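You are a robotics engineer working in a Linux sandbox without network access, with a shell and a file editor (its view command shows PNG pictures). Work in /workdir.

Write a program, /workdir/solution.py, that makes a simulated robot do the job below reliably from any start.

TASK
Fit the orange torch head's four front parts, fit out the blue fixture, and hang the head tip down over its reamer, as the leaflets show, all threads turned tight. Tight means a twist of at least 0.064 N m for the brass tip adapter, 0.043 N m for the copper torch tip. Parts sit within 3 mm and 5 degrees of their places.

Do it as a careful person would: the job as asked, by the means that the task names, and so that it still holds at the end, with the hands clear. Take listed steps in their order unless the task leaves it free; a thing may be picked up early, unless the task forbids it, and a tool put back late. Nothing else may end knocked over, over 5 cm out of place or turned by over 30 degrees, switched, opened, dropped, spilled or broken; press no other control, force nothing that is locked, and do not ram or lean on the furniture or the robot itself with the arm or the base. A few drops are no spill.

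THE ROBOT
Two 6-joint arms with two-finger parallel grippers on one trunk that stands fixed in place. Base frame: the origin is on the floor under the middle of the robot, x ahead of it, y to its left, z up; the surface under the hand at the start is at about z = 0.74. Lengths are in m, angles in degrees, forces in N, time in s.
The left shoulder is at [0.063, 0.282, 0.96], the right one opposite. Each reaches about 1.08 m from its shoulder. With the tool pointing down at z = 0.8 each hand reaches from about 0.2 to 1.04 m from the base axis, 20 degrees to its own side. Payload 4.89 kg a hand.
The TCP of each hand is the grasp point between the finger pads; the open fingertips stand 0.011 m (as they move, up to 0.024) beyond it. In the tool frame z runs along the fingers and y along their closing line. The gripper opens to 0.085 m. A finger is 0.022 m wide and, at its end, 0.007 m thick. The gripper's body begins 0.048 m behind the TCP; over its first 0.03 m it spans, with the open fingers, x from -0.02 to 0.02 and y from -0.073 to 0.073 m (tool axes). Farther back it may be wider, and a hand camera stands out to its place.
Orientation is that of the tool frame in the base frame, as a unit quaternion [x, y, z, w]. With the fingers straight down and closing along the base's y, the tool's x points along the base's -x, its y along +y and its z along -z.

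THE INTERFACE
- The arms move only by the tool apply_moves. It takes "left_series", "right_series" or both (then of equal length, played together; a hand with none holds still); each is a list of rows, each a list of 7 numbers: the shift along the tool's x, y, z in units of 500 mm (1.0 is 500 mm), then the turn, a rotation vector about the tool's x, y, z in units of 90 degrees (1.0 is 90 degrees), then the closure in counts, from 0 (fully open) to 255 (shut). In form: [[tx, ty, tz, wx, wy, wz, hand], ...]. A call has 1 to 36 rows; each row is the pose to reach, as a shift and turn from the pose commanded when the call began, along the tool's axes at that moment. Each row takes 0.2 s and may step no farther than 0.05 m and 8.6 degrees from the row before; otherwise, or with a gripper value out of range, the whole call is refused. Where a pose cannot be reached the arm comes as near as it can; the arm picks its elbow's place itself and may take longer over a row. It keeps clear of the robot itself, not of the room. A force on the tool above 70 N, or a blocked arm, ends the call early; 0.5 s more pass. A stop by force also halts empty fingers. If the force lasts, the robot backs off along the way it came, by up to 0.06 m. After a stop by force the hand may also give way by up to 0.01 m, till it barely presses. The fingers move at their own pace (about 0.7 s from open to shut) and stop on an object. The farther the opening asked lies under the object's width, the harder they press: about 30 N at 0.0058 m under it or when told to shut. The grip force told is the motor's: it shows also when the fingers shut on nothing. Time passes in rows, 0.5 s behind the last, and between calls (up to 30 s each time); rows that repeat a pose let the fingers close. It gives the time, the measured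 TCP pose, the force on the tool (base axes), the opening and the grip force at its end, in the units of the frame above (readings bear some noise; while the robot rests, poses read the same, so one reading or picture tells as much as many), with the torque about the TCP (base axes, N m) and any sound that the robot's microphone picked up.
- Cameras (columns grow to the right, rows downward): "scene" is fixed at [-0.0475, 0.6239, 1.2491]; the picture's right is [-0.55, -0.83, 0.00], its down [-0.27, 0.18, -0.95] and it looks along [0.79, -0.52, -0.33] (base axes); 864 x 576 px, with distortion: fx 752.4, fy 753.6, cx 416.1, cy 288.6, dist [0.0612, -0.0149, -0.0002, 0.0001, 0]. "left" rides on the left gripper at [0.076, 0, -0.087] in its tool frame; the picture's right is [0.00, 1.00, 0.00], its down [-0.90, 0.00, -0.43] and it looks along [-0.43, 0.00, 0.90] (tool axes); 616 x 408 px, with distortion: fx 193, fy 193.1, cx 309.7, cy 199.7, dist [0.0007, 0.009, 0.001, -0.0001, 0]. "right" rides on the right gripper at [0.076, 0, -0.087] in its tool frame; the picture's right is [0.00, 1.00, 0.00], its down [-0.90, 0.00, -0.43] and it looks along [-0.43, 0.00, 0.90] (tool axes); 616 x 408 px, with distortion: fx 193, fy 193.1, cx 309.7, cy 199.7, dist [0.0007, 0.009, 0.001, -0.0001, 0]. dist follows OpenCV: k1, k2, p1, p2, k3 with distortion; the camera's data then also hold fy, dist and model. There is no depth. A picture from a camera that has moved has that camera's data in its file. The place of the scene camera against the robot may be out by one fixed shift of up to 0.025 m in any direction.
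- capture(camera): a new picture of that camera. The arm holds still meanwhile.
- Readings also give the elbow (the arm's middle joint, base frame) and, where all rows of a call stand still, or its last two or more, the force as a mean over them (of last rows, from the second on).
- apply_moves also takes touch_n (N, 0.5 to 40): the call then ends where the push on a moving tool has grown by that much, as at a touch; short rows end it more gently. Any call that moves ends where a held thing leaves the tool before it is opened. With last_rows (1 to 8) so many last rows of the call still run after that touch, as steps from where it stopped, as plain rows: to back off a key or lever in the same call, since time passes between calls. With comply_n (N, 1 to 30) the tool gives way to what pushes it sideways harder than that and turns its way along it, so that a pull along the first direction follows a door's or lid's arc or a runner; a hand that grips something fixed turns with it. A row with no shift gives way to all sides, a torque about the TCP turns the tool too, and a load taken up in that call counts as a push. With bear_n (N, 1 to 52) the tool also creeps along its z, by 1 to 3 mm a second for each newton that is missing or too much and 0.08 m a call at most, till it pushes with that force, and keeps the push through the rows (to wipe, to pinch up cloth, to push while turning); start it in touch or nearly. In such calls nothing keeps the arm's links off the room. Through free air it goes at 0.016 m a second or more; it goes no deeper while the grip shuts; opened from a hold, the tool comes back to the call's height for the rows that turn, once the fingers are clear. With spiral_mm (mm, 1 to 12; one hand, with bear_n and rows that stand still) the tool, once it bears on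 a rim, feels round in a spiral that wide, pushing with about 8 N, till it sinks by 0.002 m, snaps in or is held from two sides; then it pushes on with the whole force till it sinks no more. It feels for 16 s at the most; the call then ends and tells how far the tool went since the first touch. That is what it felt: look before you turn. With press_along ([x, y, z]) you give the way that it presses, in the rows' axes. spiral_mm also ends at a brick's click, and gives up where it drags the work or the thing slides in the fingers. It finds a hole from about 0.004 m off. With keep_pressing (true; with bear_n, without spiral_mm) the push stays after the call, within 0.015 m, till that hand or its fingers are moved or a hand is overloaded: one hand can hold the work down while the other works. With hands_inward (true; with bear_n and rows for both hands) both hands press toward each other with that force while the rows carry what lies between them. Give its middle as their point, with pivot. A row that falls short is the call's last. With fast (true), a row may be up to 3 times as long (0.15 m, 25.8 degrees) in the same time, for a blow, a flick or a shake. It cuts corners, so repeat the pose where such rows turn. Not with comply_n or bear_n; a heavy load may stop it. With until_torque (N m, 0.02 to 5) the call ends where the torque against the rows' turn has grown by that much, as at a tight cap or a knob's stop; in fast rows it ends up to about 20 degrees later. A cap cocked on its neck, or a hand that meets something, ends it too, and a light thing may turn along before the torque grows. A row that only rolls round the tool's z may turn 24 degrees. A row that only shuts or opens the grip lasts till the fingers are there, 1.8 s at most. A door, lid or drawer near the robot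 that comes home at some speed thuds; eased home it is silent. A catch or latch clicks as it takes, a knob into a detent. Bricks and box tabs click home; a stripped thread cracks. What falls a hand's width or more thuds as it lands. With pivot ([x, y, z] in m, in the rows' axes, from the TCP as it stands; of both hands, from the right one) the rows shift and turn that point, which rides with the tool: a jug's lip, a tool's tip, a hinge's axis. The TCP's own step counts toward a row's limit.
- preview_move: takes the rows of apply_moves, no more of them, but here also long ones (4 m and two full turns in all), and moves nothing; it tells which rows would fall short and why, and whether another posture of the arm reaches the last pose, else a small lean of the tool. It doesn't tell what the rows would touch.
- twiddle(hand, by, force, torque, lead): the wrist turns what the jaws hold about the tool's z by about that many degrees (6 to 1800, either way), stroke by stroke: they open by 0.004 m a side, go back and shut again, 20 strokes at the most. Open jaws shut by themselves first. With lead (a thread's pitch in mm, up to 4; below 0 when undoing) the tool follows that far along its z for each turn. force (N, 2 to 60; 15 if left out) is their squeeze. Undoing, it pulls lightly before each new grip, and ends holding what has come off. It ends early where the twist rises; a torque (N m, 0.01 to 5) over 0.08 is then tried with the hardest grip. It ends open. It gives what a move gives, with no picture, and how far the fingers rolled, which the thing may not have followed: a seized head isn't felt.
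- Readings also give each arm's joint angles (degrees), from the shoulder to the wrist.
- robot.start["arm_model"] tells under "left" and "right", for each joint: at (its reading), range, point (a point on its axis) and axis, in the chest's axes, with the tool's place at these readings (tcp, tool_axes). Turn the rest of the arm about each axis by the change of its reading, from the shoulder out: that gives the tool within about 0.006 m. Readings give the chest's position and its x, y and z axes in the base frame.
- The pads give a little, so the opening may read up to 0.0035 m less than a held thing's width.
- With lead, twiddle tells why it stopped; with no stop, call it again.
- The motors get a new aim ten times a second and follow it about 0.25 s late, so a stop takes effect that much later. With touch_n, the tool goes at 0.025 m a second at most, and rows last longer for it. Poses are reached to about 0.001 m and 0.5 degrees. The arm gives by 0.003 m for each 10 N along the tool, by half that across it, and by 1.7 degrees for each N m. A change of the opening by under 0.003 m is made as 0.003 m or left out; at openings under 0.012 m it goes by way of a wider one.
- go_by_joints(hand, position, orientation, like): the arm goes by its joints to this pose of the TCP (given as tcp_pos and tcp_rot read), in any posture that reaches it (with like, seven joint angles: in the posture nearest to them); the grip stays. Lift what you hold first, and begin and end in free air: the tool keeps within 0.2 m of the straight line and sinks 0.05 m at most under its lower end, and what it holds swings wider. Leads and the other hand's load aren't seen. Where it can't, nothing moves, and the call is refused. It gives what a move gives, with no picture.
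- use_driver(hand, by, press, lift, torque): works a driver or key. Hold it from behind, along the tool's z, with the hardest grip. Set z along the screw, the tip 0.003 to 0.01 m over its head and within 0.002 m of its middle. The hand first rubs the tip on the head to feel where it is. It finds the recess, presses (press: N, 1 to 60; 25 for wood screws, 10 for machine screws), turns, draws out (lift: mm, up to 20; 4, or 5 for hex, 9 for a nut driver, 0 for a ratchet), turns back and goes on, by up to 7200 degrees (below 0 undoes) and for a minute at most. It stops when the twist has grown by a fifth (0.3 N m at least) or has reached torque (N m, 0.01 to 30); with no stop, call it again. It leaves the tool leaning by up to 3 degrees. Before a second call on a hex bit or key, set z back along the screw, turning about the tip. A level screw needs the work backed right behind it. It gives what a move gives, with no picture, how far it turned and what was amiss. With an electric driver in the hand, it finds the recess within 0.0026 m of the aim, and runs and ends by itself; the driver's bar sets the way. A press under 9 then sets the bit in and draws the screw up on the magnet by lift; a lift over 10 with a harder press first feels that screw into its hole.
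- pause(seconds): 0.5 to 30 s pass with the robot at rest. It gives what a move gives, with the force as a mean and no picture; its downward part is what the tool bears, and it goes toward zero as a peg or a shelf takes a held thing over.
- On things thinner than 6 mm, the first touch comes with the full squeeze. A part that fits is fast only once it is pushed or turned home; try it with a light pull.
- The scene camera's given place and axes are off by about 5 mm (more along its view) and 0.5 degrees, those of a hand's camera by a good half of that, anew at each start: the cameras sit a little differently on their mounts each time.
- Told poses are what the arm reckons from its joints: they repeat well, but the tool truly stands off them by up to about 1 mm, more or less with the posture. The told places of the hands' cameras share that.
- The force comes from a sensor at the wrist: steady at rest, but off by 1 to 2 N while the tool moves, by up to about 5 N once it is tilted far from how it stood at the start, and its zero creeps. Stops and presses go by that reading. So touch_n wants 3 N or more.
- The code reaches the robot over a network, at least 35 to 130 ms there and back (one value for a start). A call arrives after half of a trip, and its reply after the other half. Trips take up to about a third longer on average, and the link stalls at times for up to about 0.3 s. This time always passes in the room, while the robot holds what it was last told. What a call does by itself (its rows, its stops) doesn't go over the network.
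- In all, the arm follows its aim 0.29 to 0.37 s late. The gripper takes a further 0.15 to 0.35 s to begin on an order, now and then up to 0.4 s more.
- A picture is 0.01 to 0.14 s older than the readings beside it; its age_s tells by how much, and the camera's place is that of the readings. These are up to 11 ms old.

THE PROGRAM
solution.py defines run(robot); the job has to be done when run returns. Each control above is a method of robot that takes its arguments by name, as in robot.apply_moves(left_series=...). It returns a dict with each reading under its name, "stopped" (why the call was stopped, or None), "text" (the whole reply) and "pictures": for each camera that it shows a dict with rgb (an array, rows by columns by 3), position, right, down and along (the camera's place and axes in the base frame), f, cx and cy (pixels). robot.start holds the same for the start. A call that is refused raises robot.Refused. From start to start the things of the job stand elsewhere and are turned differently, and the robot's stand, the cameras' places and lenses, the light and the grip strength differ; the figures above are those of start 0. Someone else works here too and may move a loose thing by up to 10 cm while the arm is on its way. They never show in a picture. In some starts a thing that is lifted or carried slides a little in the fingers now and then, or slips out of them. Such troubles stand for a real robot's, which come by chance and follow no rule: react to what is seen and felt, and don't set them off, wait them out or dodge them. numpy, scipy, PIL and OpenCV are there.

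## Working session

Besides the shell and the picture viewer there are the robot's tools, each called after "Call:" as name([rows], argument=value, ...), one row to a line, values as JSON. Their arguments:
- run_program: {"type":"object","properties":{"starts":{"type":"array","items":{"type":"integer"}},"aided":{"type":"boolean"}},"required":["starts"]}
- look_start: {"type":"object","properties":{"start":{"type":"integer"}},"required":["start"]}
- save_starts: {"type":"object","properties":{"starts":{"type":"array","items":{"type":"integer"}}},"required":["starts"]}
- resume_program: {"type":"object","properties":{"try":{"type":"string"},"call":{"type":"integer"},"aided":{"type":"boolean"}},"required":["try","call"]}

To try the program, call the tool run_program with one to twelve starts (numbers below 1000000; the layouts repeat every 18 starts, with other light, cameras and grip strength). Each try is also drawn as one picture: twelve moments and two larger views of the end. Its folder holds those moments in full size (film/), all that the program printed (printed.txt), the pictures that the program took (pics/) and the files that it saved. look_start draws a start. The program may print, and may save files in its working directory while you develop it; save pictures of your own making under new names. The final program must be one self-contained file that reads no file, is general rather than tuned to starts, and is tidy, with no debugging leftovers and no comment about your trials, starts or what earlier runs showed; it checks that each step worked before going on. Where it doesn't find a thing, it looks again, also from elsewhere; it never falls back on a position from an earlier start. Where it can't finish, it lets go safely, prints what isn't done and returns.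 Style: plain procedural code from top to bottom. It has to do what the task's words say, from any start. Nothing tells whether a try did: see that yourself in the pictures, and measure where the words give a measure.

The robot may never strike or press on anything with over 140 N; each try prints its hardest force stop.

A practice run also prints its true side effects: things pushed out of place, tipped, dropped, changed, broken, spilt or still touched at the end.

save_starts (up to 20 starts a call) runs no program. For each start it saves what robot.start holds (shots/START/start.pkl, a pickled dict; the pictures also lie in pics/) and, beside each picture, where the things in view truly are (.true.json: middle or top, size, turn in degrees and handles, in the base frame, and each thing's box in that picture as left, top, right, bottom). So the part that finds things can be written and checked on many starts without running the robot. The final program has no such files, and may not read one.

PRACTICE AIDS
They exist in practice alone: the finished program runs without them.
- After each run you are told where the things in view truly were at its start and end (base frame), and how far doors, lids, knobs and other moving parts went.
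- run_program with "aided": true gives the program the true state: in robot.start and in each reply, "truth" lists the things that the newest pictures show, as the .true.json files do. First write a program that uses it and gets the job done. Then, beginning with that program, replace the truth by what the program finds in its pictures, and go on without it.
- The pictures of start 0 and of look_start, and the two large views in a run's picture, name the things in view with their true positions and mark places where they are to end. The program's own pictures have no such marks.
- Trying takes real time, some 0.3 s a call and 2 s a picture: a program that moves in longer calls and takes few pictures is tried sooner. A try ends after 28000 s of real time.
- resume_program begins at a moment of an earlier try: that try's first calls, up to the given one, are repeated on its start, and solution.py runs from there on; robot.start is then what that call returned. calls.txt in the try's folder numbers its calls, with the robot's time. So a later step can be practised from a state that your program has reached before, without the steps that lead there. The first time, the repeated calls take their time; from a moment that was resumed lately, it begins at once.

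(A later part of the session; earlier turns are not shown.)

```bash
cd /workdir; python3 -c "
import json,pickle,numpy as np
import cv2, scipy, PIL
print(cv2.__version__, scipy.__version__, PIL.__version__, np.__version__)
for s in range(20):
    seen={}
    for c in ['scene','left','right']:
        for t in json.load(open(f'shots/{s}/pics/000_{c}.true.json'))['things']:
            seen[(t['name'],tuple(t.get('centre',t.get('top'))))]=t
    d=pickle.load(open(f'shots/{s}/start.pkl','rb'))
    print('START',s,d['left_tcp_pos'],d['right_tcp_pos'],d['chest position'],d['pictures']['scene']['position'],d['pictures']['left']['f'],d['pictures']['right']['f'],d['pictures']['scene']['f'])
    for k in sorted(seen):
        t=seen[k]; print('  ',*[f'{v}' for a,v in t.items() if a!='box'])
"
```

```text
4.12.0 1.16.1 12.3.0 2.3.5
START 0 [0.6076, 0.2975, 1.0439] [0.5684, -0.2279, 1.1209] [0.0, 0.0001, 0.9601] [-0.0475  0.6239  1.2491] 193.0 193.0 752.4
   brass spray cup [0.597, 0.1, 0.753] [0.034, 0.034, 0.026] -115.0 0 [0.74, 0.766]
   brass tip adapter [0.664, 0.083, 0.756] [0.012, 0.014, 0.032] 158.0 0 [0.74, 0.772]
   copper torch nozzle [0.672, 0.211, 0.776] [0.027, 0.027, 0.072] -141.0 0 [0.74, 0.812]
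   copper torch tip [0.83, 0.375, 0.766] [0.011, 0.01, 0.029] -90.0 0 [0.752, 0.781]
   head rest [0.625, -0.253, 0.8] [0.052, 0.052, 0.12] 15.0 0 [0.74, 0.86]
   orange torch head [0.775, 0.185, 0.853] [0.056, 0.056, 0.194] -90.0 0 [0.756, 0.95]
   reamer [0.761, 0.333, 0.759] [0.025, 0.025, 0.038] -47.0 0 [0.74, 0.778]
   silver reserve nozzle [0.581, -0.033, 0.776] [0.027, 0.027, 0.072] 162.0 0 [0.74, 0.812]
   silver reserve nozzle [0.655, -0.439, 0.776] [0.027, 0.027, 0.072] -92.0 0 [0.74, 0.812]
   silver reserve nozzle [0.847, -0.381, 0.776] [0.027, 0.027, 0.072] 159.0 0 [0.74, 0.812]
   small oil flask [0.772, -0.245, 0.786] [0.038, 0.038, 0.093] 35.0 0 [0.74, 0.833]
   white gas diffuser [0.87, 0.283, 0.751] [0.02, 0.02, 0.022] 155.0 0 [0.74, 0.762]
   yellow spatter cup [0.635, -0.097, 0.757] [0.05, 0.04, 0.034] -88.0 0 [0.74, 0.774]
START 1 [0.6934, 0.3717, 1.057] [0.5991, -0.2483, 1.0354] [-0.0001, -0.0, 0.96] [0.4348 0.055  1.8768] 193.0 193.0 558.6
   brass spray cup [0.529, -0.148, 0.753] [0.034, 0.034, 0.026] -155.0 0 [0.74, 0.766]
   brass tip adapter [0.531, 0.171, 0.756] [0.012, 0.014, 0.032] 11.0 0 [0.74, 0.772]
   copper torch nozzle [0.597, 0.385, 0.776] [0.027, 0.027, 0.072] 89.0 0 [0.74, 0.812]
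   copper torch tip [0.73, 0.325, 0.766] [0.011, 0.01, 0.029] -90.0 0 [0.752, 0.781]
   fixture leaflet [0.993, -0.226, 0.873] [0.42, 0.193, 0.265] -92.0 0 [0.74, 1.005]
   head rest [0.578, -0.268, 0.8] [0.052, 0.052, 0.12] -155.0 0 [0.74, 0.86]
   orange torch head [0.616, 0.334, 0.766] [0.056, 0.056, 0.194] 161.0 92 [0.729, 0.802]
   reamer [0.73, 0.275, 0.763] [0.025, 0.025, 0.038] -90.0 0 [0.744, 0.782]
   silver reserve nozzle [0.508, -0.266, 0.776] [0.027, 0.027, 0.072] 64.0 0 [0.74, 0.812]
   silver reserve nozzle [0.628, -0.393, 0.776] [0.027, 0.027, 0.072] -90.0 0 [0.74, 0.812]
   silver reserve nozzle [0.803, -0.125, 0.776] [0.027, 0.027, 0.072] 89.0 0 [0.74, 0.812]
   small oil flask [0.665, -0.278, 0.786] [0.038, 0.038, 0.093] 146.0 0 [0.74, 0.833]
   torch head leaflet [0.95, 0.252, 0.873] [0.42, 0.193, 0.265] -71.0 0 [0.74, 1.005]
   white gas diffuser [0.526, 0.331, 0.751] [0.02, 0.02, 0.022] 173.0 0 [0.74, 0.762]
   yellow spatter cup [0.641, -0.518, 0.757] [0.05, 0.04, 0.034] 178.0 0 [0.74, 0.774]
START 2 [0.5393, 0.1527, 1.0639] [0.4848, -0.3731, 1.0475] [-0.0001, -0.0, 0.96] [0.3523 0.0599 1.8601] 193.0 193.0 692.9
   brass spray cup [0.59, -0.1, 0.753] [0.034, 0.034, 0.026] -118.0 0 [0.74, 0.766]
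   brass tip adapter [0.581, -0.189, 0.756] [0.012, 0.014, 0.032] -63.0 0 [0.74, 0.772]
   copper torch nozzle [0.624, -0.008, 0.776] [0.027, 0.027, 0.072] 140.0 0 [0.74, 0.812]
   copper torch tip [0.81, 0.151, 0.745] [0.011, 0.01, 0.029] 11.0 90 [0.74, 0.75]
   head rest [0.858, -0.44, 0.8] [0.052, 0.052, 0.12] -8.0 0 [0.74, 0.86]
   orange torch head [0.725, 0.035, 0.853] [0.056, 0.056, 0.194] -90.0 0 [0.756, 0.95]
   reamer [0.785, 0.127, 0.753] [0.025, 0.025, 0.038] -25.0 111 [0.73, 0.776]
   silver reserve nozzle [0.591, -0.387, 0.776] [0.027, 0.027, 0.072] 68.0 0 [0.74, 0.812]
   silver reserve nozzle [0.686, -0.503, 0.776] [0.027, 0.027, 0.072] -92.0 0 [0.74, 0.812]
   silver reserve nozzle [0.77, -0.446, 0.776] [0.027, 0.027, 0.072] -48.0 0 [0.74, 0.812]
   small oil flask [0.899, -0.06, 0.786] [0.038, 0.038, 0.093] -60.0 0 [0.74, 0.833]
   white gas diffuser [0.848, -0.001, 0.751] [0.02, 0.02, 0.022] 6.0 0 [0.74, 0.762]
   yellow spatter cup [0.868, -0.203, 0.757] [0.05, 0.04, 0.034] -42.0 0 [0.74, 0.774]
START 3 [0.5082, 0.3189, 1.0351] [0.5342, -0.1699, 1.115] [0.0001, -0.0, 0.9601] [-0.0155  1.0291  2.1427] 193.0 193.0 777.3
   brass spray cup [0.607, -0.097, 0.753] [0.034, 0.034, 0.026] -26.0 0 [0.74, 0.766]
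   brass tip adapter [0.762, 0.402, 0.756] [0.012, 0.014, 0.032] -123.0 0 [0.74, 0.772]
   copper torch nozzle [0.59, 0.344, 0.776] [0.027, 0.027, 0.072] 45.0 0 [0.74, 0.812]
   copper torch tip [0.78, 0.325, 0.766] [0.011, 0.01, 0.029] -90.0 0 [0.752, 0.781]
   head rest [0.839, -0.211, 0.8] [0.052, 0.052, 0.12] 33.0 0 [0.74, 0.86]
   orange torch head [0.725, 0.135, 0.853] [0.056, 0.056, 0.194] -90.0 0 [0.756, 0.95]
   reamer [0.771, 0.205, 0.759] [0.025, 0.025, 0.038] 35.0 0 [0.74, 0.778]
   silver reserve nozzle [0.541, -0.08, 0.776] [0.027, 0.027, 0.072] -103.0 0 [0.74, 0.812]
   silver reserve nozzle [0.622, -0.466, 0.776] [0.027, 0.027, 0.072] 150.0 0 [0.74, 0.812]
   silver reserve nozzle [0.703, -0.382, 0.776] [0.027, 0.027, 0.072] 71.0 0 [0.74, 0.812]
   small oil flask [0.607, -0.33, 0.786] [0.038, 0.038, 0.093] 158.0 0 [0.74, 0.833]
   white gas diffuser [0.653, 0.269, 0.751] [0.02, 0.02, 0.022] 61.0 0 [0.74, 0.762]
   yellow spatter cup [0.921, 0.0, 0.757] [0.05, 0.04, 0.034] 121.0 0 [0.74, 0.774]
START 4 [0.6005, 0.306, 1.0528] [0.6237, -0.2509, 1.0464] [-0.0, 0.0, 0.9599] [ 0.1264 -0.5918  1.6575] 193.0 193.0 679.1
   brass spray cup [0.474, -0.224, 0.753] [0.034, 0.034, 0.026] -166.0 0 [0.74, 0.766]
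   brass tip adapter [0.443, 0.328, 0.746] [0.012, 0.014, 0.032] 105.0 90 [0.74, 0.752]
   copper torch nozzle [0.724, 0.229, 0.776] [0.027, 0.027, 0.072] 54.0 0 [0.74, 0.812]
   copper torch tip [0.63, 0.325, 0.766] [0.011, 0.01, 0.029] -90.0 0 [0.752, 0.781]
   fixture leaflet [0.864, -0.34, 0.873] [0.42, 0.193, 0.265] -94.0 0 [0.74, 1.005]
   head rest [0.692, -0.02, 0.8] [0.052, 0.052, 0.12] -121.0 0 [0.74, 0.86]
   orange torch head [0.478, 0.287, 0.766] [0.056, 0.056, 0.194] 39.0 92 [0.724, 0.809]
   reamer [0.736, 0.17, 0.759] [0.025, 0.025, 0.038] 121.0 0 [0.74, 0.778]
   silver reserve nozzle [0.565, -0.348, 0.776] [0.027, 0.027, 0.072] 2.0 0 [0.74, 0.812]
   silver reserve nozzle [0.615, -0.382, 0.776] [0.027, 0.027, 0.072] 2.0 0 [0.74, 0.812]
   silver reserve nozzle [0.698, -0.29, 0.776] [0.027, 0.027, 0.072] -133.0 0 [0.74, 0.812]
   small oil flask [0.443, -0.07, 0.786] [0.038, 0.038, 0.093] 172.0 0 [0.74, 0.833]
   torch head leaflet [0.876, 0.341, 0.873] [0.42, 0.193, 0.265] -92.0 0 [0.74, 1.005]
   white gas diffuser [0.424, 0.025, 0.751] [0.02, 0.02, 0.022] -92.0 0 [0.74, 0.762]
   yellow spatter cup [0.469, -0.304, 0.757] [0.05, 0.04, 0.034] 91.0 0 [0.74, 0.774]
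START 5 [0.5166, 0.2168, 1.101] [0.6384, -0.2646, 1.0853] [0.0001, -0.0, 0.9601] [0.1651 0.715  1.2391] 193.0 193.0 701.9
   brass spray cup [0.485, -0.266, 0.753] [0.034, 0.034, 0.026] 26.0 0 [0.74, 0.766]
   brass tip adapter [0.627, 0.38, 0.756] [0.012, 0.014, 0.032] -159.0 0 [0.74, 0.772]
   copper torch nozzle [0.57, 0.095, 0.776] [0.027, 0.027, 0.072] -72.0 0 [0.74, 0.812]
   copper torch tip [0.738, 0.309, 0.754] [0.011, 0.01, 0.029] 72.0 0 [0.74, 0.769]
   fixture leaflet [0.976, -0.263, 0.873] [0.42, 0.193, 0.265] -86.0 0 [0.74, 1.005]
   head rest [0.548, -0.102, 0.8] [0.052, 0.052, 0.12] 35.0 0 [0.74, 0.86]
   orange torch head [0.642, 0.298, 0.766] [0.056, 0.056, 0.194] 159.0 92 [0.727, 0.805]
   reamer [0.73, 0.225, 0.763] [0.025, 0.025, 0.038] -90.0 0 [0.744, 0.782]
   silver reserve nozzle [0.534, 0.028, 0.776] [0.027, 0.027, 0.072] -137.0 0 [0.74, 0.812]
   silver reserve nozzle [0.546, -0.272, 0.776] [0.027, 0.027, 0.072] -107.0 0 [0.74, 0.812]
   silver reserve nozzle [0.745, -0.371, 0.776] [0.027, 0.027, 0.072] -21.0 0 [0.74, 0.812]
   small oil flask [0.686, -0.555, 0.786] [0.038, 0.038, 0.093] 0.0 0 [0.74, 0.833]
   white gas diffuser [0.58, 0.278, 0.751] [0.02, 0.02, 0.022] 174.0 0 [0.74, 0.762]
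   yellow spatter cup [0.614, -0.377, 0.757] [0.05, 0.04, 0.034] 56.0 0 [0.74, 0.774]
START 6 [0.5034, 0.3713, 1.0378] [0.5339, -0.171, 1.1043] [-0.0001, -0.0001, 0.9601] [-0.0928  0.8174  1.8986] 193.0 193.0 777.3
   brass spray cup [0.499, 0.142, 0.753] [0.034, 0.034, 0.026] -26.0 0 [0.74, 0.766]
   brass tip adapter [0.561, 0.412, 0.756] [0.012, 0.014, 0.032] 164.0 0 [0.74, 0.772]
   copper torch nozzle [0.763, 0.234, 0.776] [0.027, 0.027, 0.072] -38.0 0 [0.74, 0.812]
   copper torch tip [0.666, 0.464, 0.754] [0.011, 0.01, 0.029] -25.0 0 [0.74, 0.769]
   head rest [0.77, -0.041, 0.8] [0.052, 0.052, 0.12] 96.0 0 [0.74, 0.86]
   orange torch head [0.598, 0.427, 0.766] [0.056, 0.056, 0.194] -178.0 92 [0.723, 0.808]
   reamer [0.68, 0.375, 0.763] [0.025, 0.025, 0.038] -90.0 0 [0.744, 0.782]
   silver reserve nozzle [0.465, 0.263, 0.776] [0.027, 0.027, 0.072] 100.0 0 [0.74, 0.812]
   silver reserve nozzle [0.501, -0.059, 0.776] [0.027, 0.027, 0.072] -176.0 0 [0.74, 0.812]
   silver reserve nozzle [0.534, -0.239, 0.776] [0.027, 0.027, 0.072] 170.0 0 [0.74, 0.812]
   small oil flask [0.536, -0.171, 0.786] [0.038, 0.038, 0.093] -40.0 0 [0.74, 0.833]
   white gas diffuser [0.769, 0.544, 0.751] [0.02, 0.02, 0.022] 122.0 0 [0.74, 0.762]
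   yellow spatter cup [0.612, -0.348, 0.757] [0.05, 0.04, 0.034] -170.0 0 [0.74, 0.774]
START 7 [0.6236, 0.2864, 1.0569] [0.5188, -0.212, 1.0849] [0.0002, -0.0001, 0.96] [0.3503 0.1039 1.871 ] 193.0 193.0 725.6
   brass spray cup [0.432, -0.082, 0.753] [0.034, 0.034, 0.026] -24.0 0 [0.74, 0.766]
   brass tip adapter [0.812, 0.207, 0.756] [0.012, 0.014, 0.032] 97.0 0 [0.74, 0.772]
   copper torch nozzle [0.513, 0.249, 0.776] [0.027, 0.027, 0.072] -80.0 0 [0.74, 0.812]
   copper torch tip [0.68, 0.325, 0.766] [0.011, 0.01, 0.029] -90.0 0 [0.752, 0.781]
   head rest [0.545, -0.33, 0.8] [0.052, 0.052, 0.12] 79.0 0 [0.74, 0.86]
   orange torch head [0.625, 0.135, 0.853] [0.056, 0.056, 0.194] -90.0 0 [0.756, 0.95]
   reamer [0.697, 0.23, 0.752] [0.025, 0.025, 0.038] 21.0 90 [0.735, 0.77]
   silver reserve nozzle [0.637, -0.445, 0.776] [0.027, 0.027, 0.072] 121.0 0 [0.74, 0.812]
   silver reserve nozzle [0.731, -0.296, 0.776] [0.027, 0.027, 0.072] 114.0 0 [0.74, 0.812]
   silver reserve nozzle [0.789, -0.04, 0.776] [0.027, 0.027, 0.072] 81.0 0 [0.74, 0.812]
   small oil flask [0.455, -0.358, 0.786] [0.038, 0.038, 0.093] -136.0 0 [0.74, 0.833]
   torch head leaflet [0.96, 0.33, 0.873] [0.42, 0.193, 0.265] -89.0 0 [0.74, 1.005]
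   white gas diffuser [0.502, 0.054, 0.751] [0.02, 0.02, 0.022] -140.0 0 [0.74, 0.762]
   yellow spatter cup [0.647, -0.262, 0.757] [0.05, 0.04, 0.034] 151.0 0 [0.74, 0.774]
START 8 [0.5732, 0.2867, 1.1117] [0.6139, -0.1886, 1.0643] [0.0001, 0.0001, 0.9599] [ 8.0000e-04 -4.0900e-02  1.8488e+00] 193.0 193.0 777.3
   brass spray cup [0.582, -0.237, 0.753] [0.034, 0.034, 0.026] -88.0 0 [0.74, 0.766]
   brass tip adapter [0.518, 0.122, 0.756] [0.012, 0.014, 0.032] 63.0 0 [0.74, 0.772]
   copper torch nozzle [0.54, 0.266, 0.776] [0.027, 0.027, 0.072] 119.0 0 [0.74, 0.812]
   copper torch tip [0.48, 0.375, 0.766] [0.011, 0.01, 0.029] -90.0 0 [0.752, 0.781]
   fixture leaflet [0.736, -0.228, 0.873] [0.42, 0.193, 0.265] -92.0 0 [0.74, 1.005]
   head rest [0.449, -0.222, 0.8] [0.052, 0.052, 0.12] -116.0 0 [0.74, 0.86]
   orange torch head [0.444, 0.266, 0.837] [0.056, 0.056, 0.194] 84.0 0 [0.74, 0.934]
   reamer [0.48, 0.325, 0.763] [0.025, 0.025, 0.038] -90.0 0 [0.744, 0.782]
   silver reserve nozzle [0.331, -0.2, 0.776] [0.027, 0.027, 0.072] 47.0 0 [0.74, 0.812]
   silver reserve nozzle [0.522, -0.275, 0.776] [0.027, 0.027, 0.072] -115.0 0 [0.74, 0.812]
   silver reserve nozzle [0.533, -0.434, 0.776] [0.027, 0.027, 0.072] -116.0 0 [0.74, 0.812]
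   small oil flask [0.221, -0.083, 0.786] [0.038, 0.038, 0.093] 167.0 0 [0.74, 0.833]
   torch head leaflet [0.718, 0.346, 0.873] [0.42, 0.193, 0.265] -98.0 0 [0.74, 1.005]
   white gas diffuser [0.364, 0.507, 0.751] [0.02, 0.02, 0.022] 142.0 0 [0.74, 0.762]
   yellow spatter cup [0.363, -0.316, 0.757] [0.05, 0.04, 0.034] -88.0 0 [0.74, 0.774]
START 9 [0.6003, 0.3168, 1.0865] [0.5521, -0.0956, 1.1062] [-0.0, 0.0, 0.9599] [ 0.3145 -0.0525  1.8949] 193.0 193.0 625.9
   brass spray cup [0.816, -0.326, 0.753] [0.034, 0.034, 0.026] -98.0 0 [0.74, 0.766]
   brass tip adapter [0.567, 0.179, 0.756] [0.012, 0.014, 0.032] 93.0 0 [0.74, 0.772]
   copper torch nozzle [0.764, 0.457, 0.776] [0.027, 0.027, 0.072] 82.0 0 [0.74, 0.812]
   copper torch tip [0.83, 0.325, 0.766] [0.011, 0.01, 0.029] -90.0 0 [0.752, 0.781]
   head rest [0.888, -0.003, 0.8] [0.052, 0.052, 0.12] -54.0 0 [0.74, 0.86]
   orange torch head [0.775, 0.135, 0.853] [0.056, 0.056, 0.194] -90.0 0 [0.756, 0.95]
   reamer [0.79, 0.221, 0.759] [0.025, 0.025, 0.038] 129.0 0 [0.74, 0.778]
   silver reserve nozzle [0.613, -0.001, 0.776] [0.027, 0.027, 0.072] 168.0 0 [0.74, 0.812]
   silver reserve nozzle [0.629, 0.072, 0.776] [0.027, 0.027, 0.072] 137.0 0 [0.74, 0.812]
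   silver reserve nozzle [0.63, -0.159, 0.776] [0.027, 0.027, 0.072] -119.0 0 [0.74, 0.812]
   small oil flask [0.751, -0.278, 0.786] [0.038, 0.038, 0.093] -110.0 0 [0.74, 0.833]
   white gas diffuser [0.638, 0.196, 0.751] [0.02, 0.02, 0.022] 5.0 0 [0.74, 0.762]
   yellow spatter cup [0.843, -0.271, 0.757] [0.05, 0.04, 0.034] 0.0 0 [0.74, 0.774]
START 10 [0.5487, 0.3409, 1.0224] [0.5627, -0.2616, 1.1053] [0.0, 0.0, 0.96] [0.0242 0.8511 1.9801] 193.0 193.0 777.3
   brass spray cup [0.656, -0.159, 0.753] [0.034, 0.034, 0.026] 90.0 0 [0.74, 0.766]
   brass tip adapter [0.58, 0.334, 0.756] [0.012, 0.014, 0.032] -83.0 0 [0.74, 0.772]
   copper torch nozzle [0.805, 0.297, 0.776] [0.027, 0.027, 0.072] -146.0 0 [0.74, 0.812]
   copper torch tip [0.73, 0.425, 0.766] [0.011, 0.01, 0.029] -90.0 0 [0.752, 0.781]
   head rest [0.528, -0.229, 0.8] [0.052, 0.052, 0.12] 93.0 0 [0.74, 0.86]
   orange torch head [0.675, 0.235, 0.853] [0.056, 0.056, 0.194] -90.0 0 [0.756, 0.95]
   reamer [0.735, 0.336, 0.759] [0.025, 0.025, 0.038] -141.0 0 [0.74, 0.778]
   silver reserve nozzle [0.521, -0.429, 0.776] [0.027, 0.027, 0.072] -6.0 0 [0.74, 0.812]
   silver reserve nozzle [0.544, -0.059, 0.776] [0.027, 0.027, 0.072] 99.0 0 [0.74, 0.812]
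   silver reserve nozzle [0.79, -0.125, 0.776] [0.027, 0.027, 0.072] 107.0 0 [0.74, 0.812]
   small oil flask [0.848, 0.09, 0.786] [0.038, 0.038, 0.093] 2.0 0 [0.74, 0.833]
   white gas diffuser [0.561, 0.52, 0.751] [0.02, 0.02, 0.022] -137.0 0 [0.74, 0.762]
   yellow spatter cup [0.589, -0.406, 0.757] [0.05, 0.04, 0.034] 109.0 0 [0.74, 0.774]
START 11 [0.6757, 0.4276, 1.0334] [0.5396, -0.1513, 1.0236] [0.0, 0.0002, 0.9597] [0.4174 0.0359 1.9021] 193.0 193.0 697.0
   brass spray cup [0.714, -0.23, 0.753] [0.034, 0.034, 0.026] -113.0 0 [0.74, 0.766]
   brass tip adapter [0.589, 0.408, 0.756] [0.012, 0.014, 0.032] 147.0 0 [0.74, 0.772]
   copper torch nozzle [0.66, 0.453, 0.753] [0.027, 0.027, 0.072] 37.0 90 [0.736, 0.77]
   copper torch tip [0.78, 0.375, 0.766] [0.011, 0.01, 0.029] -90.0 0 [0.752, 0.781]
   head rest [0.836, -0.027, 0.8] [0.052, 0.052, 0.12] 98.0 0 [0.74, 0.86]
   orange torch head [0.714, 0.39, 0.766] [0.056, 0.056, 0.194] 136.0 92 [0.723, 0.809]
   reamer [0.78, 0.325, 0.763] [0.025, 0.025, 0.038] -90.0 0 [0.744, 0.782]
   silver reserve nozzle [0.585, -0.217, 0.776] [0.027, 0.027, 0.072] -20.0 0 [0.74, 0.812]
   silver reserve nozzle [0.638, -0.192, 0.776] [0.027, 0.027, 0.072] -124.0 0 [0.74, 0.812]
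   silver reserve nozzle [0.847, -0.166, 0.776] [0.027, 0.027, 0.072] 165.0 0 [0.74, 0.812]
   small oil flask [0.793, -0.289, 0.786] [0.038, 0.038, 0.093] 144.0 0 [0.74, 0.833]
   torch head leaflet [1.034, 0.326, 0.873] [0.42, 0.193, 0.265] -91.0 0 [0.74, 1.005]
   white gas diffuser [0.899, 0.041, 0.751] [0.02, 0.02, 0.022] -7.0 0 [0.74, 0.762]
   yellow spatter cup [0.648, -0.405, 0.757] [0.05, 0.04, 0.034] -131.0 0 [0.74, 0.774]
START 12 [0.5072, 0.2387, 1.096] [0.5396, -0.2611, 1.0598] [-0.0001, -0.0001, 0.9599] [-0.0184  0.712   1.2566] 193.0 193.0 626.5
   brass spray cup [0.698, -0.426, 0.753] [0.034, 0.034, 0.026] -70.0 0 [0.74, 0.766]
   brass tip adapter [0.96, 0.05, 0.756] [0.012, 0.014, 0.032] 154.0 0 [0.74, 0.772]
   copper torch nozzle [0.608, 0.188, 0.776] [0.027, 0.027, 0.072] 166.0 0 [0.74, 0.812]
   copper torch tip [0.809, 0.36, 0.754] [0.011, 0.01, 0.029] 18.0 0 [0.74, 0.769]
   head rest [0.568, -0.106, 0.8] [0.052, 0.052, 0.12] -55.0 0 [0.74, 0.86]
   orange torch head [0.775, 0.135, 0.853] [0.056, 0.056, 0.194] -90.0 0 [0.756, 0.95]
   reamer [0.821, 0.227, 0.752] [0.025, 0.025, 0.038] 24.0 90 [0.735, 0.77]
   silver reserve nozzle [0.577, -0.234, 0.776] [0.027, 0.027, 0.072] 54.0 0 [0.74, 0.812]
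   silver reserve nozzle [0.666, -0.018, 0.776] [0.027, 0.027, 0.072] 146.0 0 [0.74, 0.812]
   silver reserve nozzle [0.756, -0.294, 0.776] [0.027, 0.027, 0.072] 147.0 0 [0.74, 0.812]
   small oil flask [0.828, -0.344, 0.786] [0.038, 0.038, 0.093] 178.0 0 [0.74, 0.833]
   white gas diffuser [0.891, 0.216, 0.751] [0.02, 0.02, 0.022] 105.0 0 [0.74, 0.762]
   yellow spatter cup [0.617, -0.428, 0.757] [0.05, 0.04, 0.034] 172.0 0 [0.74, 0.774]
START 13 [0.5252, 0.3371, 1.0854] [0.5841, -0.1394, 1.0753] [0.0, 0.0, 0.9601] [ 0.2563 -0.0563  1.8765] 193.0 193.0 777.3
   brass spray cup [0.621, -0.378, 0.753] [0.034, 0.034, 0.026] -64.0 0 [0.74, 0.766]
   brass tip adapter [0.616, 0.296, 0.756] [0.012, 0.014, 0.032] 85.0 0 [0.74, 0.772]
   copper torch nozzle [0.493, 0.443, 0.776] [0.027, 0.027, 0.072] 65.0 0 [0.74, 0.812]
   copper torch tip [0.73, 0.425, 0.766] [0.011, 0.01, 0.029] -90.0 0 [0.752, 0.781]
   fixture leaflet [0.949, -0.2, 0.873] [0.42, 0.193, 0.265] -90.0 0 [0.74, 1.005]
   head rest [0.642, -0.176, 0.8] [0.052, 0.052, 0.12] -29.0 0 [0.74, 0.86]
   orange torch head [0.533, 0.443, 0.766] [0.056, 0.056, 0.194] 170.0 92 [0.726, 0.807]
   reamer [0.731, 0.375, 0.763] [0.025, 0.025, 0.038] -92.0 0 [0.744, 0.782]
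   silver reserve nozzle [0.473, -0.187, 0.776] [0.027, 0.027, 0.072] 12.0 0 [0.74, 0.812]
   silver reserve nozzle [0.487, -0.056, 0.776] [0.027, 0.027, 0.072] -50.0 0 [0.74, 0.812]
   silver reserve nozzle [0.817, -0.248, 0.776] [0.027, 0.027, 0.072] 129.0 0 [0.74, 0.812]
   small oil flask [0.778, -0.31, 0.786] [0.038, 0.038, 0.093] -88.0 0 [0.74, 0.833]
   white gas diffuser [0.499, 0.153, 0.751] [0.02, 0.02, 0.022] -137.0 0 [0.74, 0.762]
   yellow spatter cup [0.749, -0.148, 0.757] [0.05, 0.04, 0.034] -138.0 0 [0.74, 0.774]
START 14 [0.5051, 0.2439, 1.1071] [0.6222, -0.1625, 1.0235] [-0.0002, 0.0001, 0.96] [0.3078 0.7984 1.4667] 193.0 193.0 722.9
   brass spray cup [0.907, -0.146, 0.753] [0.034, 0.034, 0.026] 65.0 0 [0.74, 0.766]
   brass tip adapter [1.002, 0.051, 0.756] [0.012, 0.014, 0.032] -4.0 0 [0.74, 0.772]
   copper torch nozzle [0.737, 0.404, 0.776] [0.027, 0.027, 0.072] 59.0 0 [0.74, 0.812]
   copper torch tip [0.825, 0.363, 0.754] [0.011, 0.01, 0.029] -81.0 0 [0.74, 0.769]
   head rest [0.696, -0.351, 0.8] [0.052, 0.052, 0.12] 82.0 0 [0.74, 0.86]
   orange torch head [0.775, 0.135, 0.853] [0.056, 0.056, 0.194] -90.0 0 [0.756, 0.95]
   reamer [0.773, 0.278, 0.753] [0.025, 0.025, 0.038] 63.0 110 [0.73, 0.776]
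   silver reserve nozzle [0.58, -0.181, 0.776] [0.027, 0.027, 0.072] -159.0 0 [0.74, 0.812]
   silver reserve nozzle [0.639, -0.026, 0.776] [0.027, 0.027, 0.072] -177.0 0 [0.74, 0.812]
   silver reserve nozzle [0.877, -0.44, 0.776] [0.027, 0.027, 0.072] 106.0 0 [0.74, 0.812]
   small oil flask [0.79, -0.365, 0.786] [0.038, 0.038, 0.093] 41.0 0 [0.74, 0.833]
   white gas diffuser [0.567, 0.286, 0.751] [0.02, 0.02, 0.022] -103.0 0 [0.74, 0.762]
   yellow spatter cup [0.65, -0.465, 0.757] [0.05, 0.04, 0.034] -169.0 0 [0.74, 0.774]
START 15 [0.605, 0.209, 1.0536] [0.5448, -0.373, 1.0794] [0.0001, 0.0001, 0.96] [0.2521 0.7563 1.2931] 193.0 193.0 763.5
   brass spray cup [0.744, -0.17, 0.753] [0.034, 0.034, 0.026] -153.0 0 [0.74, 0.766]
   brass tip adapter [0.496, 0.076, 0.756] [0.012, 0.014, 0.032] 136.0 0 [0.74, 0.772]
   copper torch nozzle [0.647, 0.308, 0.776] [0.027, 0.027, 0.072] 17.0 0 [0.74, 0.812]
   copper torch tip [0.711, 0.235, 0.745] [0.011, 0.01, 0.029] -75.0 90 [0.74, 0.75]
   head rest [0.739, -0.245, 0.8] [0.052, 0.052, 0.12] -6.0 0 [0.74, 0.86]
   orange torch head [0.625, 0.035, 0.853] [0.056, 0.056, 0.194] -90.0 0 [0.756, 0.95]
   reamer [0.583, 0.15, 0.759] [0.025, 0.025, 0.038] 66.0 0 [0.74, 0.778]
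   silver reserve nozzle [0.555, -0.505, 0.776] [0.027, 0.027, 0.072] -33.0 0 [0.74, 0.812]
   silver reserve nozzle [0.666, -0.431, 0.776] [0.027, 0.027, 0.072] 20.0 0 [0.74, 0.812]
   silver reserve nozzle [0.731, -0.496, 0.776] [0.027, 0.027, 0.072] 64.0 0 [0.74, 0.812]
   small oil flask [0.465, -0.375, 0.786] [0.038, 0.038, 0.093] -37.0 0 [0.74, 0.833]
   torch head leaflet [0.881, 0.205, 0.873] [0.42, 0.193, 0.265] -89.0 0 [0.74, 1.005]
   white gas diffuser [0.635, 0.215, 0.751] [0.02, 0.02, 0.022] -98.0 0 [0.74, 0.762]
   yellow spatter cup [0.483, -0.265, 0.757] [0.05, 0.04, 0.034] 126.0 0 [0.74, 0.774]
START 16 [0.5348, 0.1675, 1.0861] [0.5603, -0.3211, 1.0943] [-0.0, -0.0001, 0.9599] [ 0.0587 -0.7213  1.3053] 193.0 193.0 737.6
   brass spray cup [0.627, -0.396, 0.753] [0.034, 0.034, 0.026] -79.0 0 [0.74, 0.766]
   brass tip adapter [0.566, 0.034, 0.756] [0.012, 0.014, 0.032] -113.0 0 [0.74, 0.772]
   copper torch nozzle [0.7, 0.417, 0.776] [0.027, 0.027, 0.072] 43.0 0 [0.74, 0.812]
   copper torch tip [0.78, 0.275, 0.766] [0.011, 0.01, 0.029] -90.0 0 [0.752, 0.781]
   head rest [0.545, -0.296, 0.8] [0.052, 0.052, 0.12] -10.0 0 [0.74, 0.86]
   orange torch head [0.725, 0.085, 0.853] [0.056, 0.056, 0.194] -90.0 0 [0.756, 0.95]
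   reamer [0.797, 0.187, 0.759] [0.025, 0.025, 0.038] 52.0 0 [0.74, 0.778]
   silver reserve nozzle [0.537, -0.491, 0.776] [0.027, 0.027, 0.072] 147.0 0 [0.74, 0.812]
   silver reserve nozzle [0.58, -0.201, 0.776] [0.027, 0.027, 0.072] -108.0 0 [0.74, 0.812]
   silver reserve nozzle [0.826, -0.278, 0.776] [0.027, 0.027, 0.072] 137.0 0 [0.74, 0.812]
   small oil flask [0.778, -0.44, 0.786] [0.038, 0.038, 0.093] -108.0 0 [0.74, 0.833]
   white gas diffuser [0.651, 0.261, 0.751] [0.02, 0.02, 0.022] -152.0 0 [0.74, 0.762]
   yellow spatter cup [0.548, -0.422, 0.757] [0.05, 0.04, 0.034] 97.0 0 [0.74, 0.774]
START 17 [0.5215, 0.2052, 1.047] [0.5652, -0.1819, 1.0472] [0.0001, 0.0, 0.96] [0.3974 0.1376 1.8867] 193.0 193.0 702.4
   brass spray cup [0.548, -0.32, 0.753] [0.034, 0.034, 0.026] -132.0 0 [0.74, 0.766]
   brass tip adapter [0.888, 0.066, 0.756] [0.012, 0.014, 0.032] 24.0 0 [0.74, 0.772]
   copper torch nozzle [0.633, 0.257, 0.776] [0.027, 0.027, 0.072] 114.0 0 [0.74, 0.812]
   copper torch tip [0.786, 0.365, 0.754] [0.011, 0.01, 0.029] 0.0 0 [0.74, 0.769]
   head rest [0.823, -0.313, 0.8] [0.052, 0.052, 0.12] -66.0 0 [0.74, 0.86]
   orange torch head [0.725, 0.135, 0.853] [0.056, 0.056, 0.194] -90.0 0 [0.756, 0.95]
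   reamer [0.78, 0.199, 0.759] [0.025, 0.025, 0.038] -13.0 0 [0.74, 0.778]
   silver reserve nozzle [0.548, -0.052, 0.776] [0.027, 0.027, 0.072] 177.0 0 [0.74, 0.812]
   silver reserve nozzle [0.598, -0.035, 0.776] [0.027, 0.027, 0.072] -148.0 0 [0.74, 0.812]
   silver reserve nozzle [0.715, -0.325, 0.776] [0.027, 0.027, 0.072] 84.0 0 [0.74, 0.812]
   small oil flask [0.622, -0.474, 0.786] [0.038, 0.038, 0.093] -5.0 0 [0.74, 0.833]
   white gas diffuser [0.603, 0.049, 0.751] [0.02, 0.02, 0.022] 0.0 0 [0.74, 0.762]
   yellow spatter cup [0.623, -0.301, 0.757] [0.05, 0.04, 0.034] 28.0 0 [0.74, 0.774]
START 18 [0.5864, 0.3395, 1.0288] [0.6605, -0.1779, 1.0276] [0.0002, -0.0, 0.96] [ 0.4059 -0.0255  1.9027] 193.0 193.0 720.3
   brass spray cup [0.597, 0.1, 0.753] [0.034, 0.034, 0.026] -115.0 0 [0.74, 0.766]
   brass tip adapter [0.664, 0.083, 0.756] [0.012, 0.014, 0.032] 158.0 0 [0.74, 0.772]
   copper torch nozzle [0.672, 0.211, 0.776] [0.027, 0.027, 0.072] -141.0 0 [0.74, 0.812]
   copper torch tip [0.83, 0.375, 0.766] [0.011, 0.01, 0.029] -90.0 0 [0.752, 0.781]
   fixture leaflet [1.029, -0.234, 0.873] [0.42, 0.193, 0.265] -80.0 0 [0.74, 1.005]
   head rest [0.625, -0.253, 0.8] [0.052, 0.052, 0.12] 15.0 0 [0.74, 0.86]
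   orange torch head [0.775, 0.185, 0.853] [0.056, 0.056, 0.194] -90.0 0 [0.756, 0.95]
   reamer [0.761, 0.333, 0.759] [0.025, 0.025, 0.038] -47.0 0 [0.74, 0.778]
   silver reserve nozzle [0.581, -0.033, 0.776] [0.027, 0.027, 0.072] 162.0 0 [0.74, 0.812]
   silver reserve nozzle [0.655, -0.439, 0.776] [0.027, 0.027, 0.072] -92.0 0 [0.74, 0.812]
   silver reserve nozzle [0.847, -0.381, 0.776] [0.027, 0.027, 0.072] 159.0 0 [0.74, 0.812]
   small oil flask [0.772, -0.245, 0.786] [0.038, 0.038, 0.093] 35.0 0 [0.74, 0.833]
   white gas diffuser [0.87, 0.283, 0.751] [0.02, 0.02, 0.022] 155.0 0 [0.74, 0.762]
   yellow spatter cup [0.635, -0.097, 0.757] [0.05, 0.04, 0.034] -88.0 0 [0.74, 0.774]
START 19 [0.5087, 0.2337, 1.1178] [0.5627, -0.2945, 1.1207] [0.0, 0.0002, 0.9601] [ 0.1994 -0.0608  1.8152] 193.0 193.0 663.6
   brass spray cup [0.529, -0.148, 0.753] [0.034, 0.034, 0.026] -155.0 0 [0.74, 0.766]
   brass tip adapter [0.531, 0.171, 0.756] [0.012, 0.014, 0.032] 11.0 0 [0.74, 0.772]
   copper torch nozzle [0.597, 0.385, 0.776] [0.027, 0.027, 0.072] 89.0 0 [0.74, 0.812]
   copper torch tip [0.73, 0.325, 0.766] [0.011, 0.01, 0.029] -90.0 0 [0.752, 0.781]
   head rest [0.578, -0.268, 0.8] [0.052, 0.052, 0.12] -155.0 0 [0.74, 0.86]
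   orange torch head [0.616, 0.334, 0.766] [0.056, 0.056, 0.194] 162.0 92 [0.729, 0.802]
   reamer [0.73, 0.275, 0.763] [0.025, 0.025, 0.038] -90.0 0 [0.744, 0.782]
   silver reserve nozzle [0.508, -0.266, 0.776] [0.027, 0.027, 0.072] 64.0 0 [0.74, 0.812]
   silver reserve nozzle [0.628, -0.393, 0.776] [0.027, 0.027, 0.072] -90.0 0 [0.74, 0.812]
   silver reserve nozzle [0.803, -0.124, 0.776] [0.027, 0.027, 0.072] 89.0 0 [0.74, 0.812]
   small oil flask [0.665, -0.278, 0.786] [0.038, 0.038, 0.093] 146.0 0 [0.74, 0.833]
   white gas diffuser [0.526, 0.331, 0.751] [0.02, 0.02, 0.022] 173.0 0 [0.74, 0.762]
   yellow spatter cup [0.641, -0.518, 0.757] [0.05, 0.04, 0.034] 178.0 0 [0.74, 0.774]
```

Call:
look_start(start=4)

```text
time_s: 0.0
left_tcp_pos: [0.6005, 0.306, 1.0528]
left_tcp_rot: [0.0, 1.0, 0.0, 0.0]
left_contact_force: [0.0, 0.0, 0.0]
left_torque: [0.0, 0.0, 0.0]
left_width: 0.0853
left_grasp_force: 0.2
left_joint angles: [-2.2, 7.2, 0.0, 95.5, 102.8, 90.0, -2.1]
left_elbow: [0.114, 0.4149, 1.3821]
right_tcp_pos: [0.6237, -0.2509, 1.0464]
right_tcp_rot: [0.001, 1.0, 0.0, 0.0]
right_contact_force: [0.0, 0.0, 0.0]
right_torque: [0.0, 0.0, 0.0]
right_width: 0.0853
right_grasp_force: 0.1
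right_joint angles: [3.6, 12.4, 0.0, 90.4, 102.8, 90.0, 3.7]
right_elbow: [0.15, -0.4069, 1.375]
chest position: [-0.0, 0.0, 0.9599]
chest axes: [[1.0, 0.0, 0.0], [0.0, 1.0, 0.0], [0.0, 0.0, 1.0]]
pictures: runs/003_start4/pics/000_scene.png, runs/003_start4/pics/000_right.png, runs/003_start4/pics/000_left.png
```

```bash
cd /workdir; mkdir -p v; python3 -c "
from PIL import Image
for n,ss in enumerate([[3,5,6,7],[8,9,10,11],[12,13,14,15],[16,17,18,19]]):
    im=Image.new('RGB',(1728,1152))
    for i,s in enumerate(ss):
        im.paste(Image.open(f'shots/{s}/pics/000_scene.png'),((i%2)*864,(i//2)*576))
    im.save(f'v/m{n}.png')
"
```

```text
(no output)
```

View /workdir/v/m1.png

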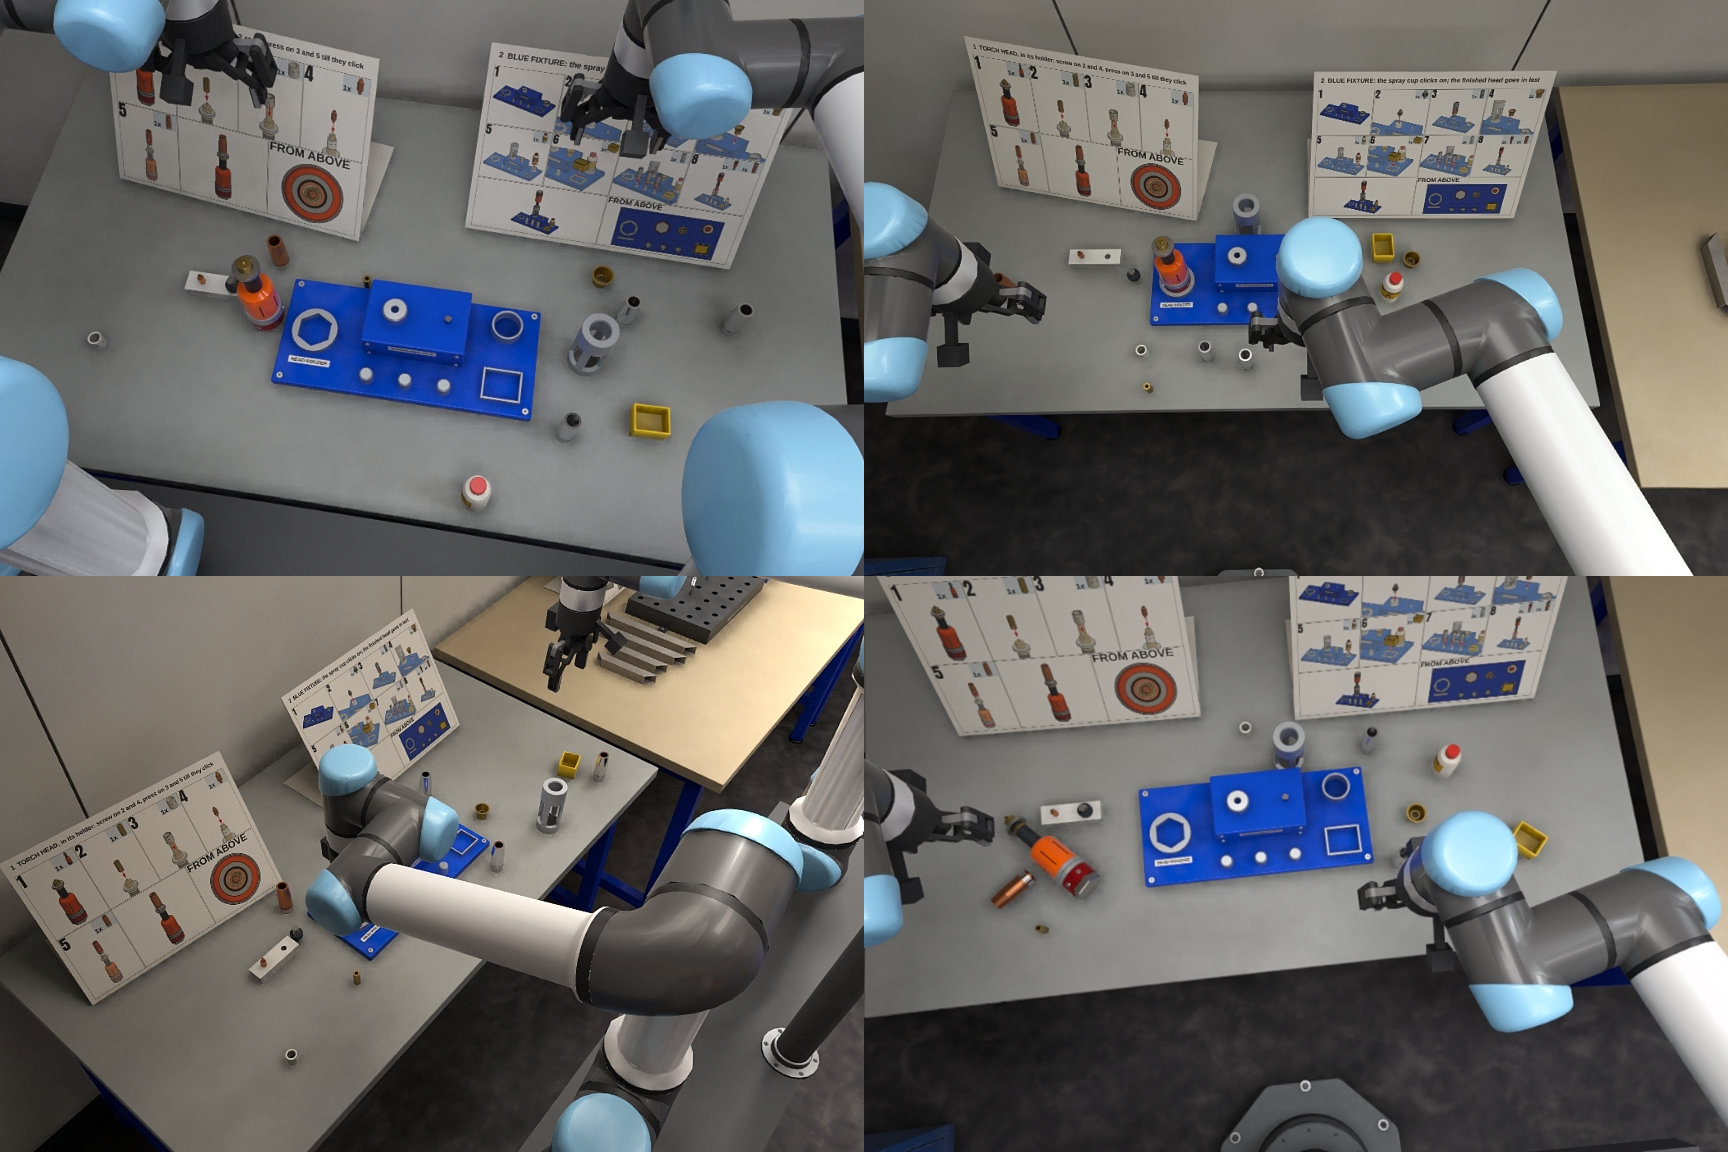

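```bash
mkdir -p /workdir/dev; cd /workdir; cat > dev/plib.py <<'EOF'
import numpy as np, pickle, time, os
from scipy.spatial.transform import Rotation as Rot
CMD={}; LAST={}; GRIP={'left':0,'right':0}
DOWN=np.array([[-1.,0,0],[0,1,0],[0,0,-1]])
def rz(a): return Rot.from_euler('z',a,degrees=True).as_matrix()
def ry(a): return Rot.from_euler('y',a,degrees=True).as_matrix()
def rx(a): return Rot.from_euler('x',a,degrees=True).as_matrix()
def meas(h): return np.array(LAST[h+'_tcp_pos']), Rot.from_quat(LAST[h+'_tcp_rot']).as_matrix()
def init(robot):
    LAST.update(robot.start)
    for h in ('left','right'): CMD[h]=meas(h)
def show(h,tag=''):
    r=LAST
    extra=[l for l in r['text'].split('\n') if not l.startswith(('left_','right_','chest','time_s'))]
    print(tag,'t',r['time_s'],h,r[h+'_tcp_pos'],r[h+'_tcp_rot'],'err',np.round((meas(h)[0]-CMD[h][0])*1000,1),'F',r[h+'_contact_force'],'T',r[h+'_torque'],'w',r[h+'_width'],'g',r[h+'_grasp_force'],'stop',r['stopped'],extra)
def move(robot,h,p=None,R=None,g=None,step=0.04,turn=8.0,hold=0,**kw):
    p0,R0=CMD[h]
    p=p0 if p is None else np.array(p,float); R=R0 if R is None else R
    if g is not None: GRIP[h]=g
    rv=Rot.from_matrix(R0.T@R).as_rotvec()
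    n=max(1,int(np.ceil(np.linalg.norm(p-p0)/step)),int(np.ceil(np.degrees(np.linalg.norm(rv))/turn)))
    poses=[(p0+(p-p0)*i/n,R0@Rot.from_rotvec(rv*i/n).as_matrix()) for i in range(1,n+1)]+[(p,R)]*hold
    while poses:
        chunk,poses=poses[:36],poses[36:]
        pc,Rc=CMD[h]
        rows=[[*map(float,Rc.T@(a-pc)/0.5),*map(float,Rot.from_matrix(Rc.T@b).as_rotvec()/(np.pi/2)),GRIP[h]] for a,b in chunk]
        r=robot.apply_moves(**{h+'_series':rows},**kw)
        LAST.update(r); CMD[h]=chunk[-1]
        if r['stopped'] or 'bear_n' in kw:
            show(h,'STOP'); CMD[h]=meas(h); break
    return r
def shot(robot,h):
    r=robot.capture(camera=h); LAST.update(r); return r['pictures'][h]
def cam_at(robot,h,c,R,**kw):
    return move(robot,h,np.array(c)-R@np.array([0.076,0,-0.087]),R,**kw)
EOF
cat > dev/p1.py <<'EOF'
def run(robot):
    init(robot)
    print(os.getcwd(), os.listdir('.'), [a for a in dir(robot) if not a.startswith('_')])
    print(robot.start.keys())
    print(robot.start.get('truth'))
    R=ry(-36)@DOWN
    for h,y0 in (('right',-0.228),('left',0.346)):
        for dz in (0.06,-0.02):
            for dy in (0.09,-0.09):
                r=cam_at(robot,h,[0.575-(0.03 if h=='left' else 0)+dz*0.53,y0+dy,0.97+dz],R); show(h)
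                print(list(r['pictures'].keys()))
                shot(robot,h)
        move(robot,h,[0.45,y0*1.3,1.1],DOWN)
    print(LAST['text']); print(LAST.get('truth'))
    h='right'
    for c in ([0.33,-0.1,0.95],[0.33,0.0,0.95],[0.33,0.08,0.95],[0.33,0.15,0.95],[0.4,0.05,0.95]):
        cam_at(robot,h,c,DOWN); show(h); shot(robot,h)
EOF
cat dev/plib.py dev/p1.py > solution.py
```

```text
(no output)
```

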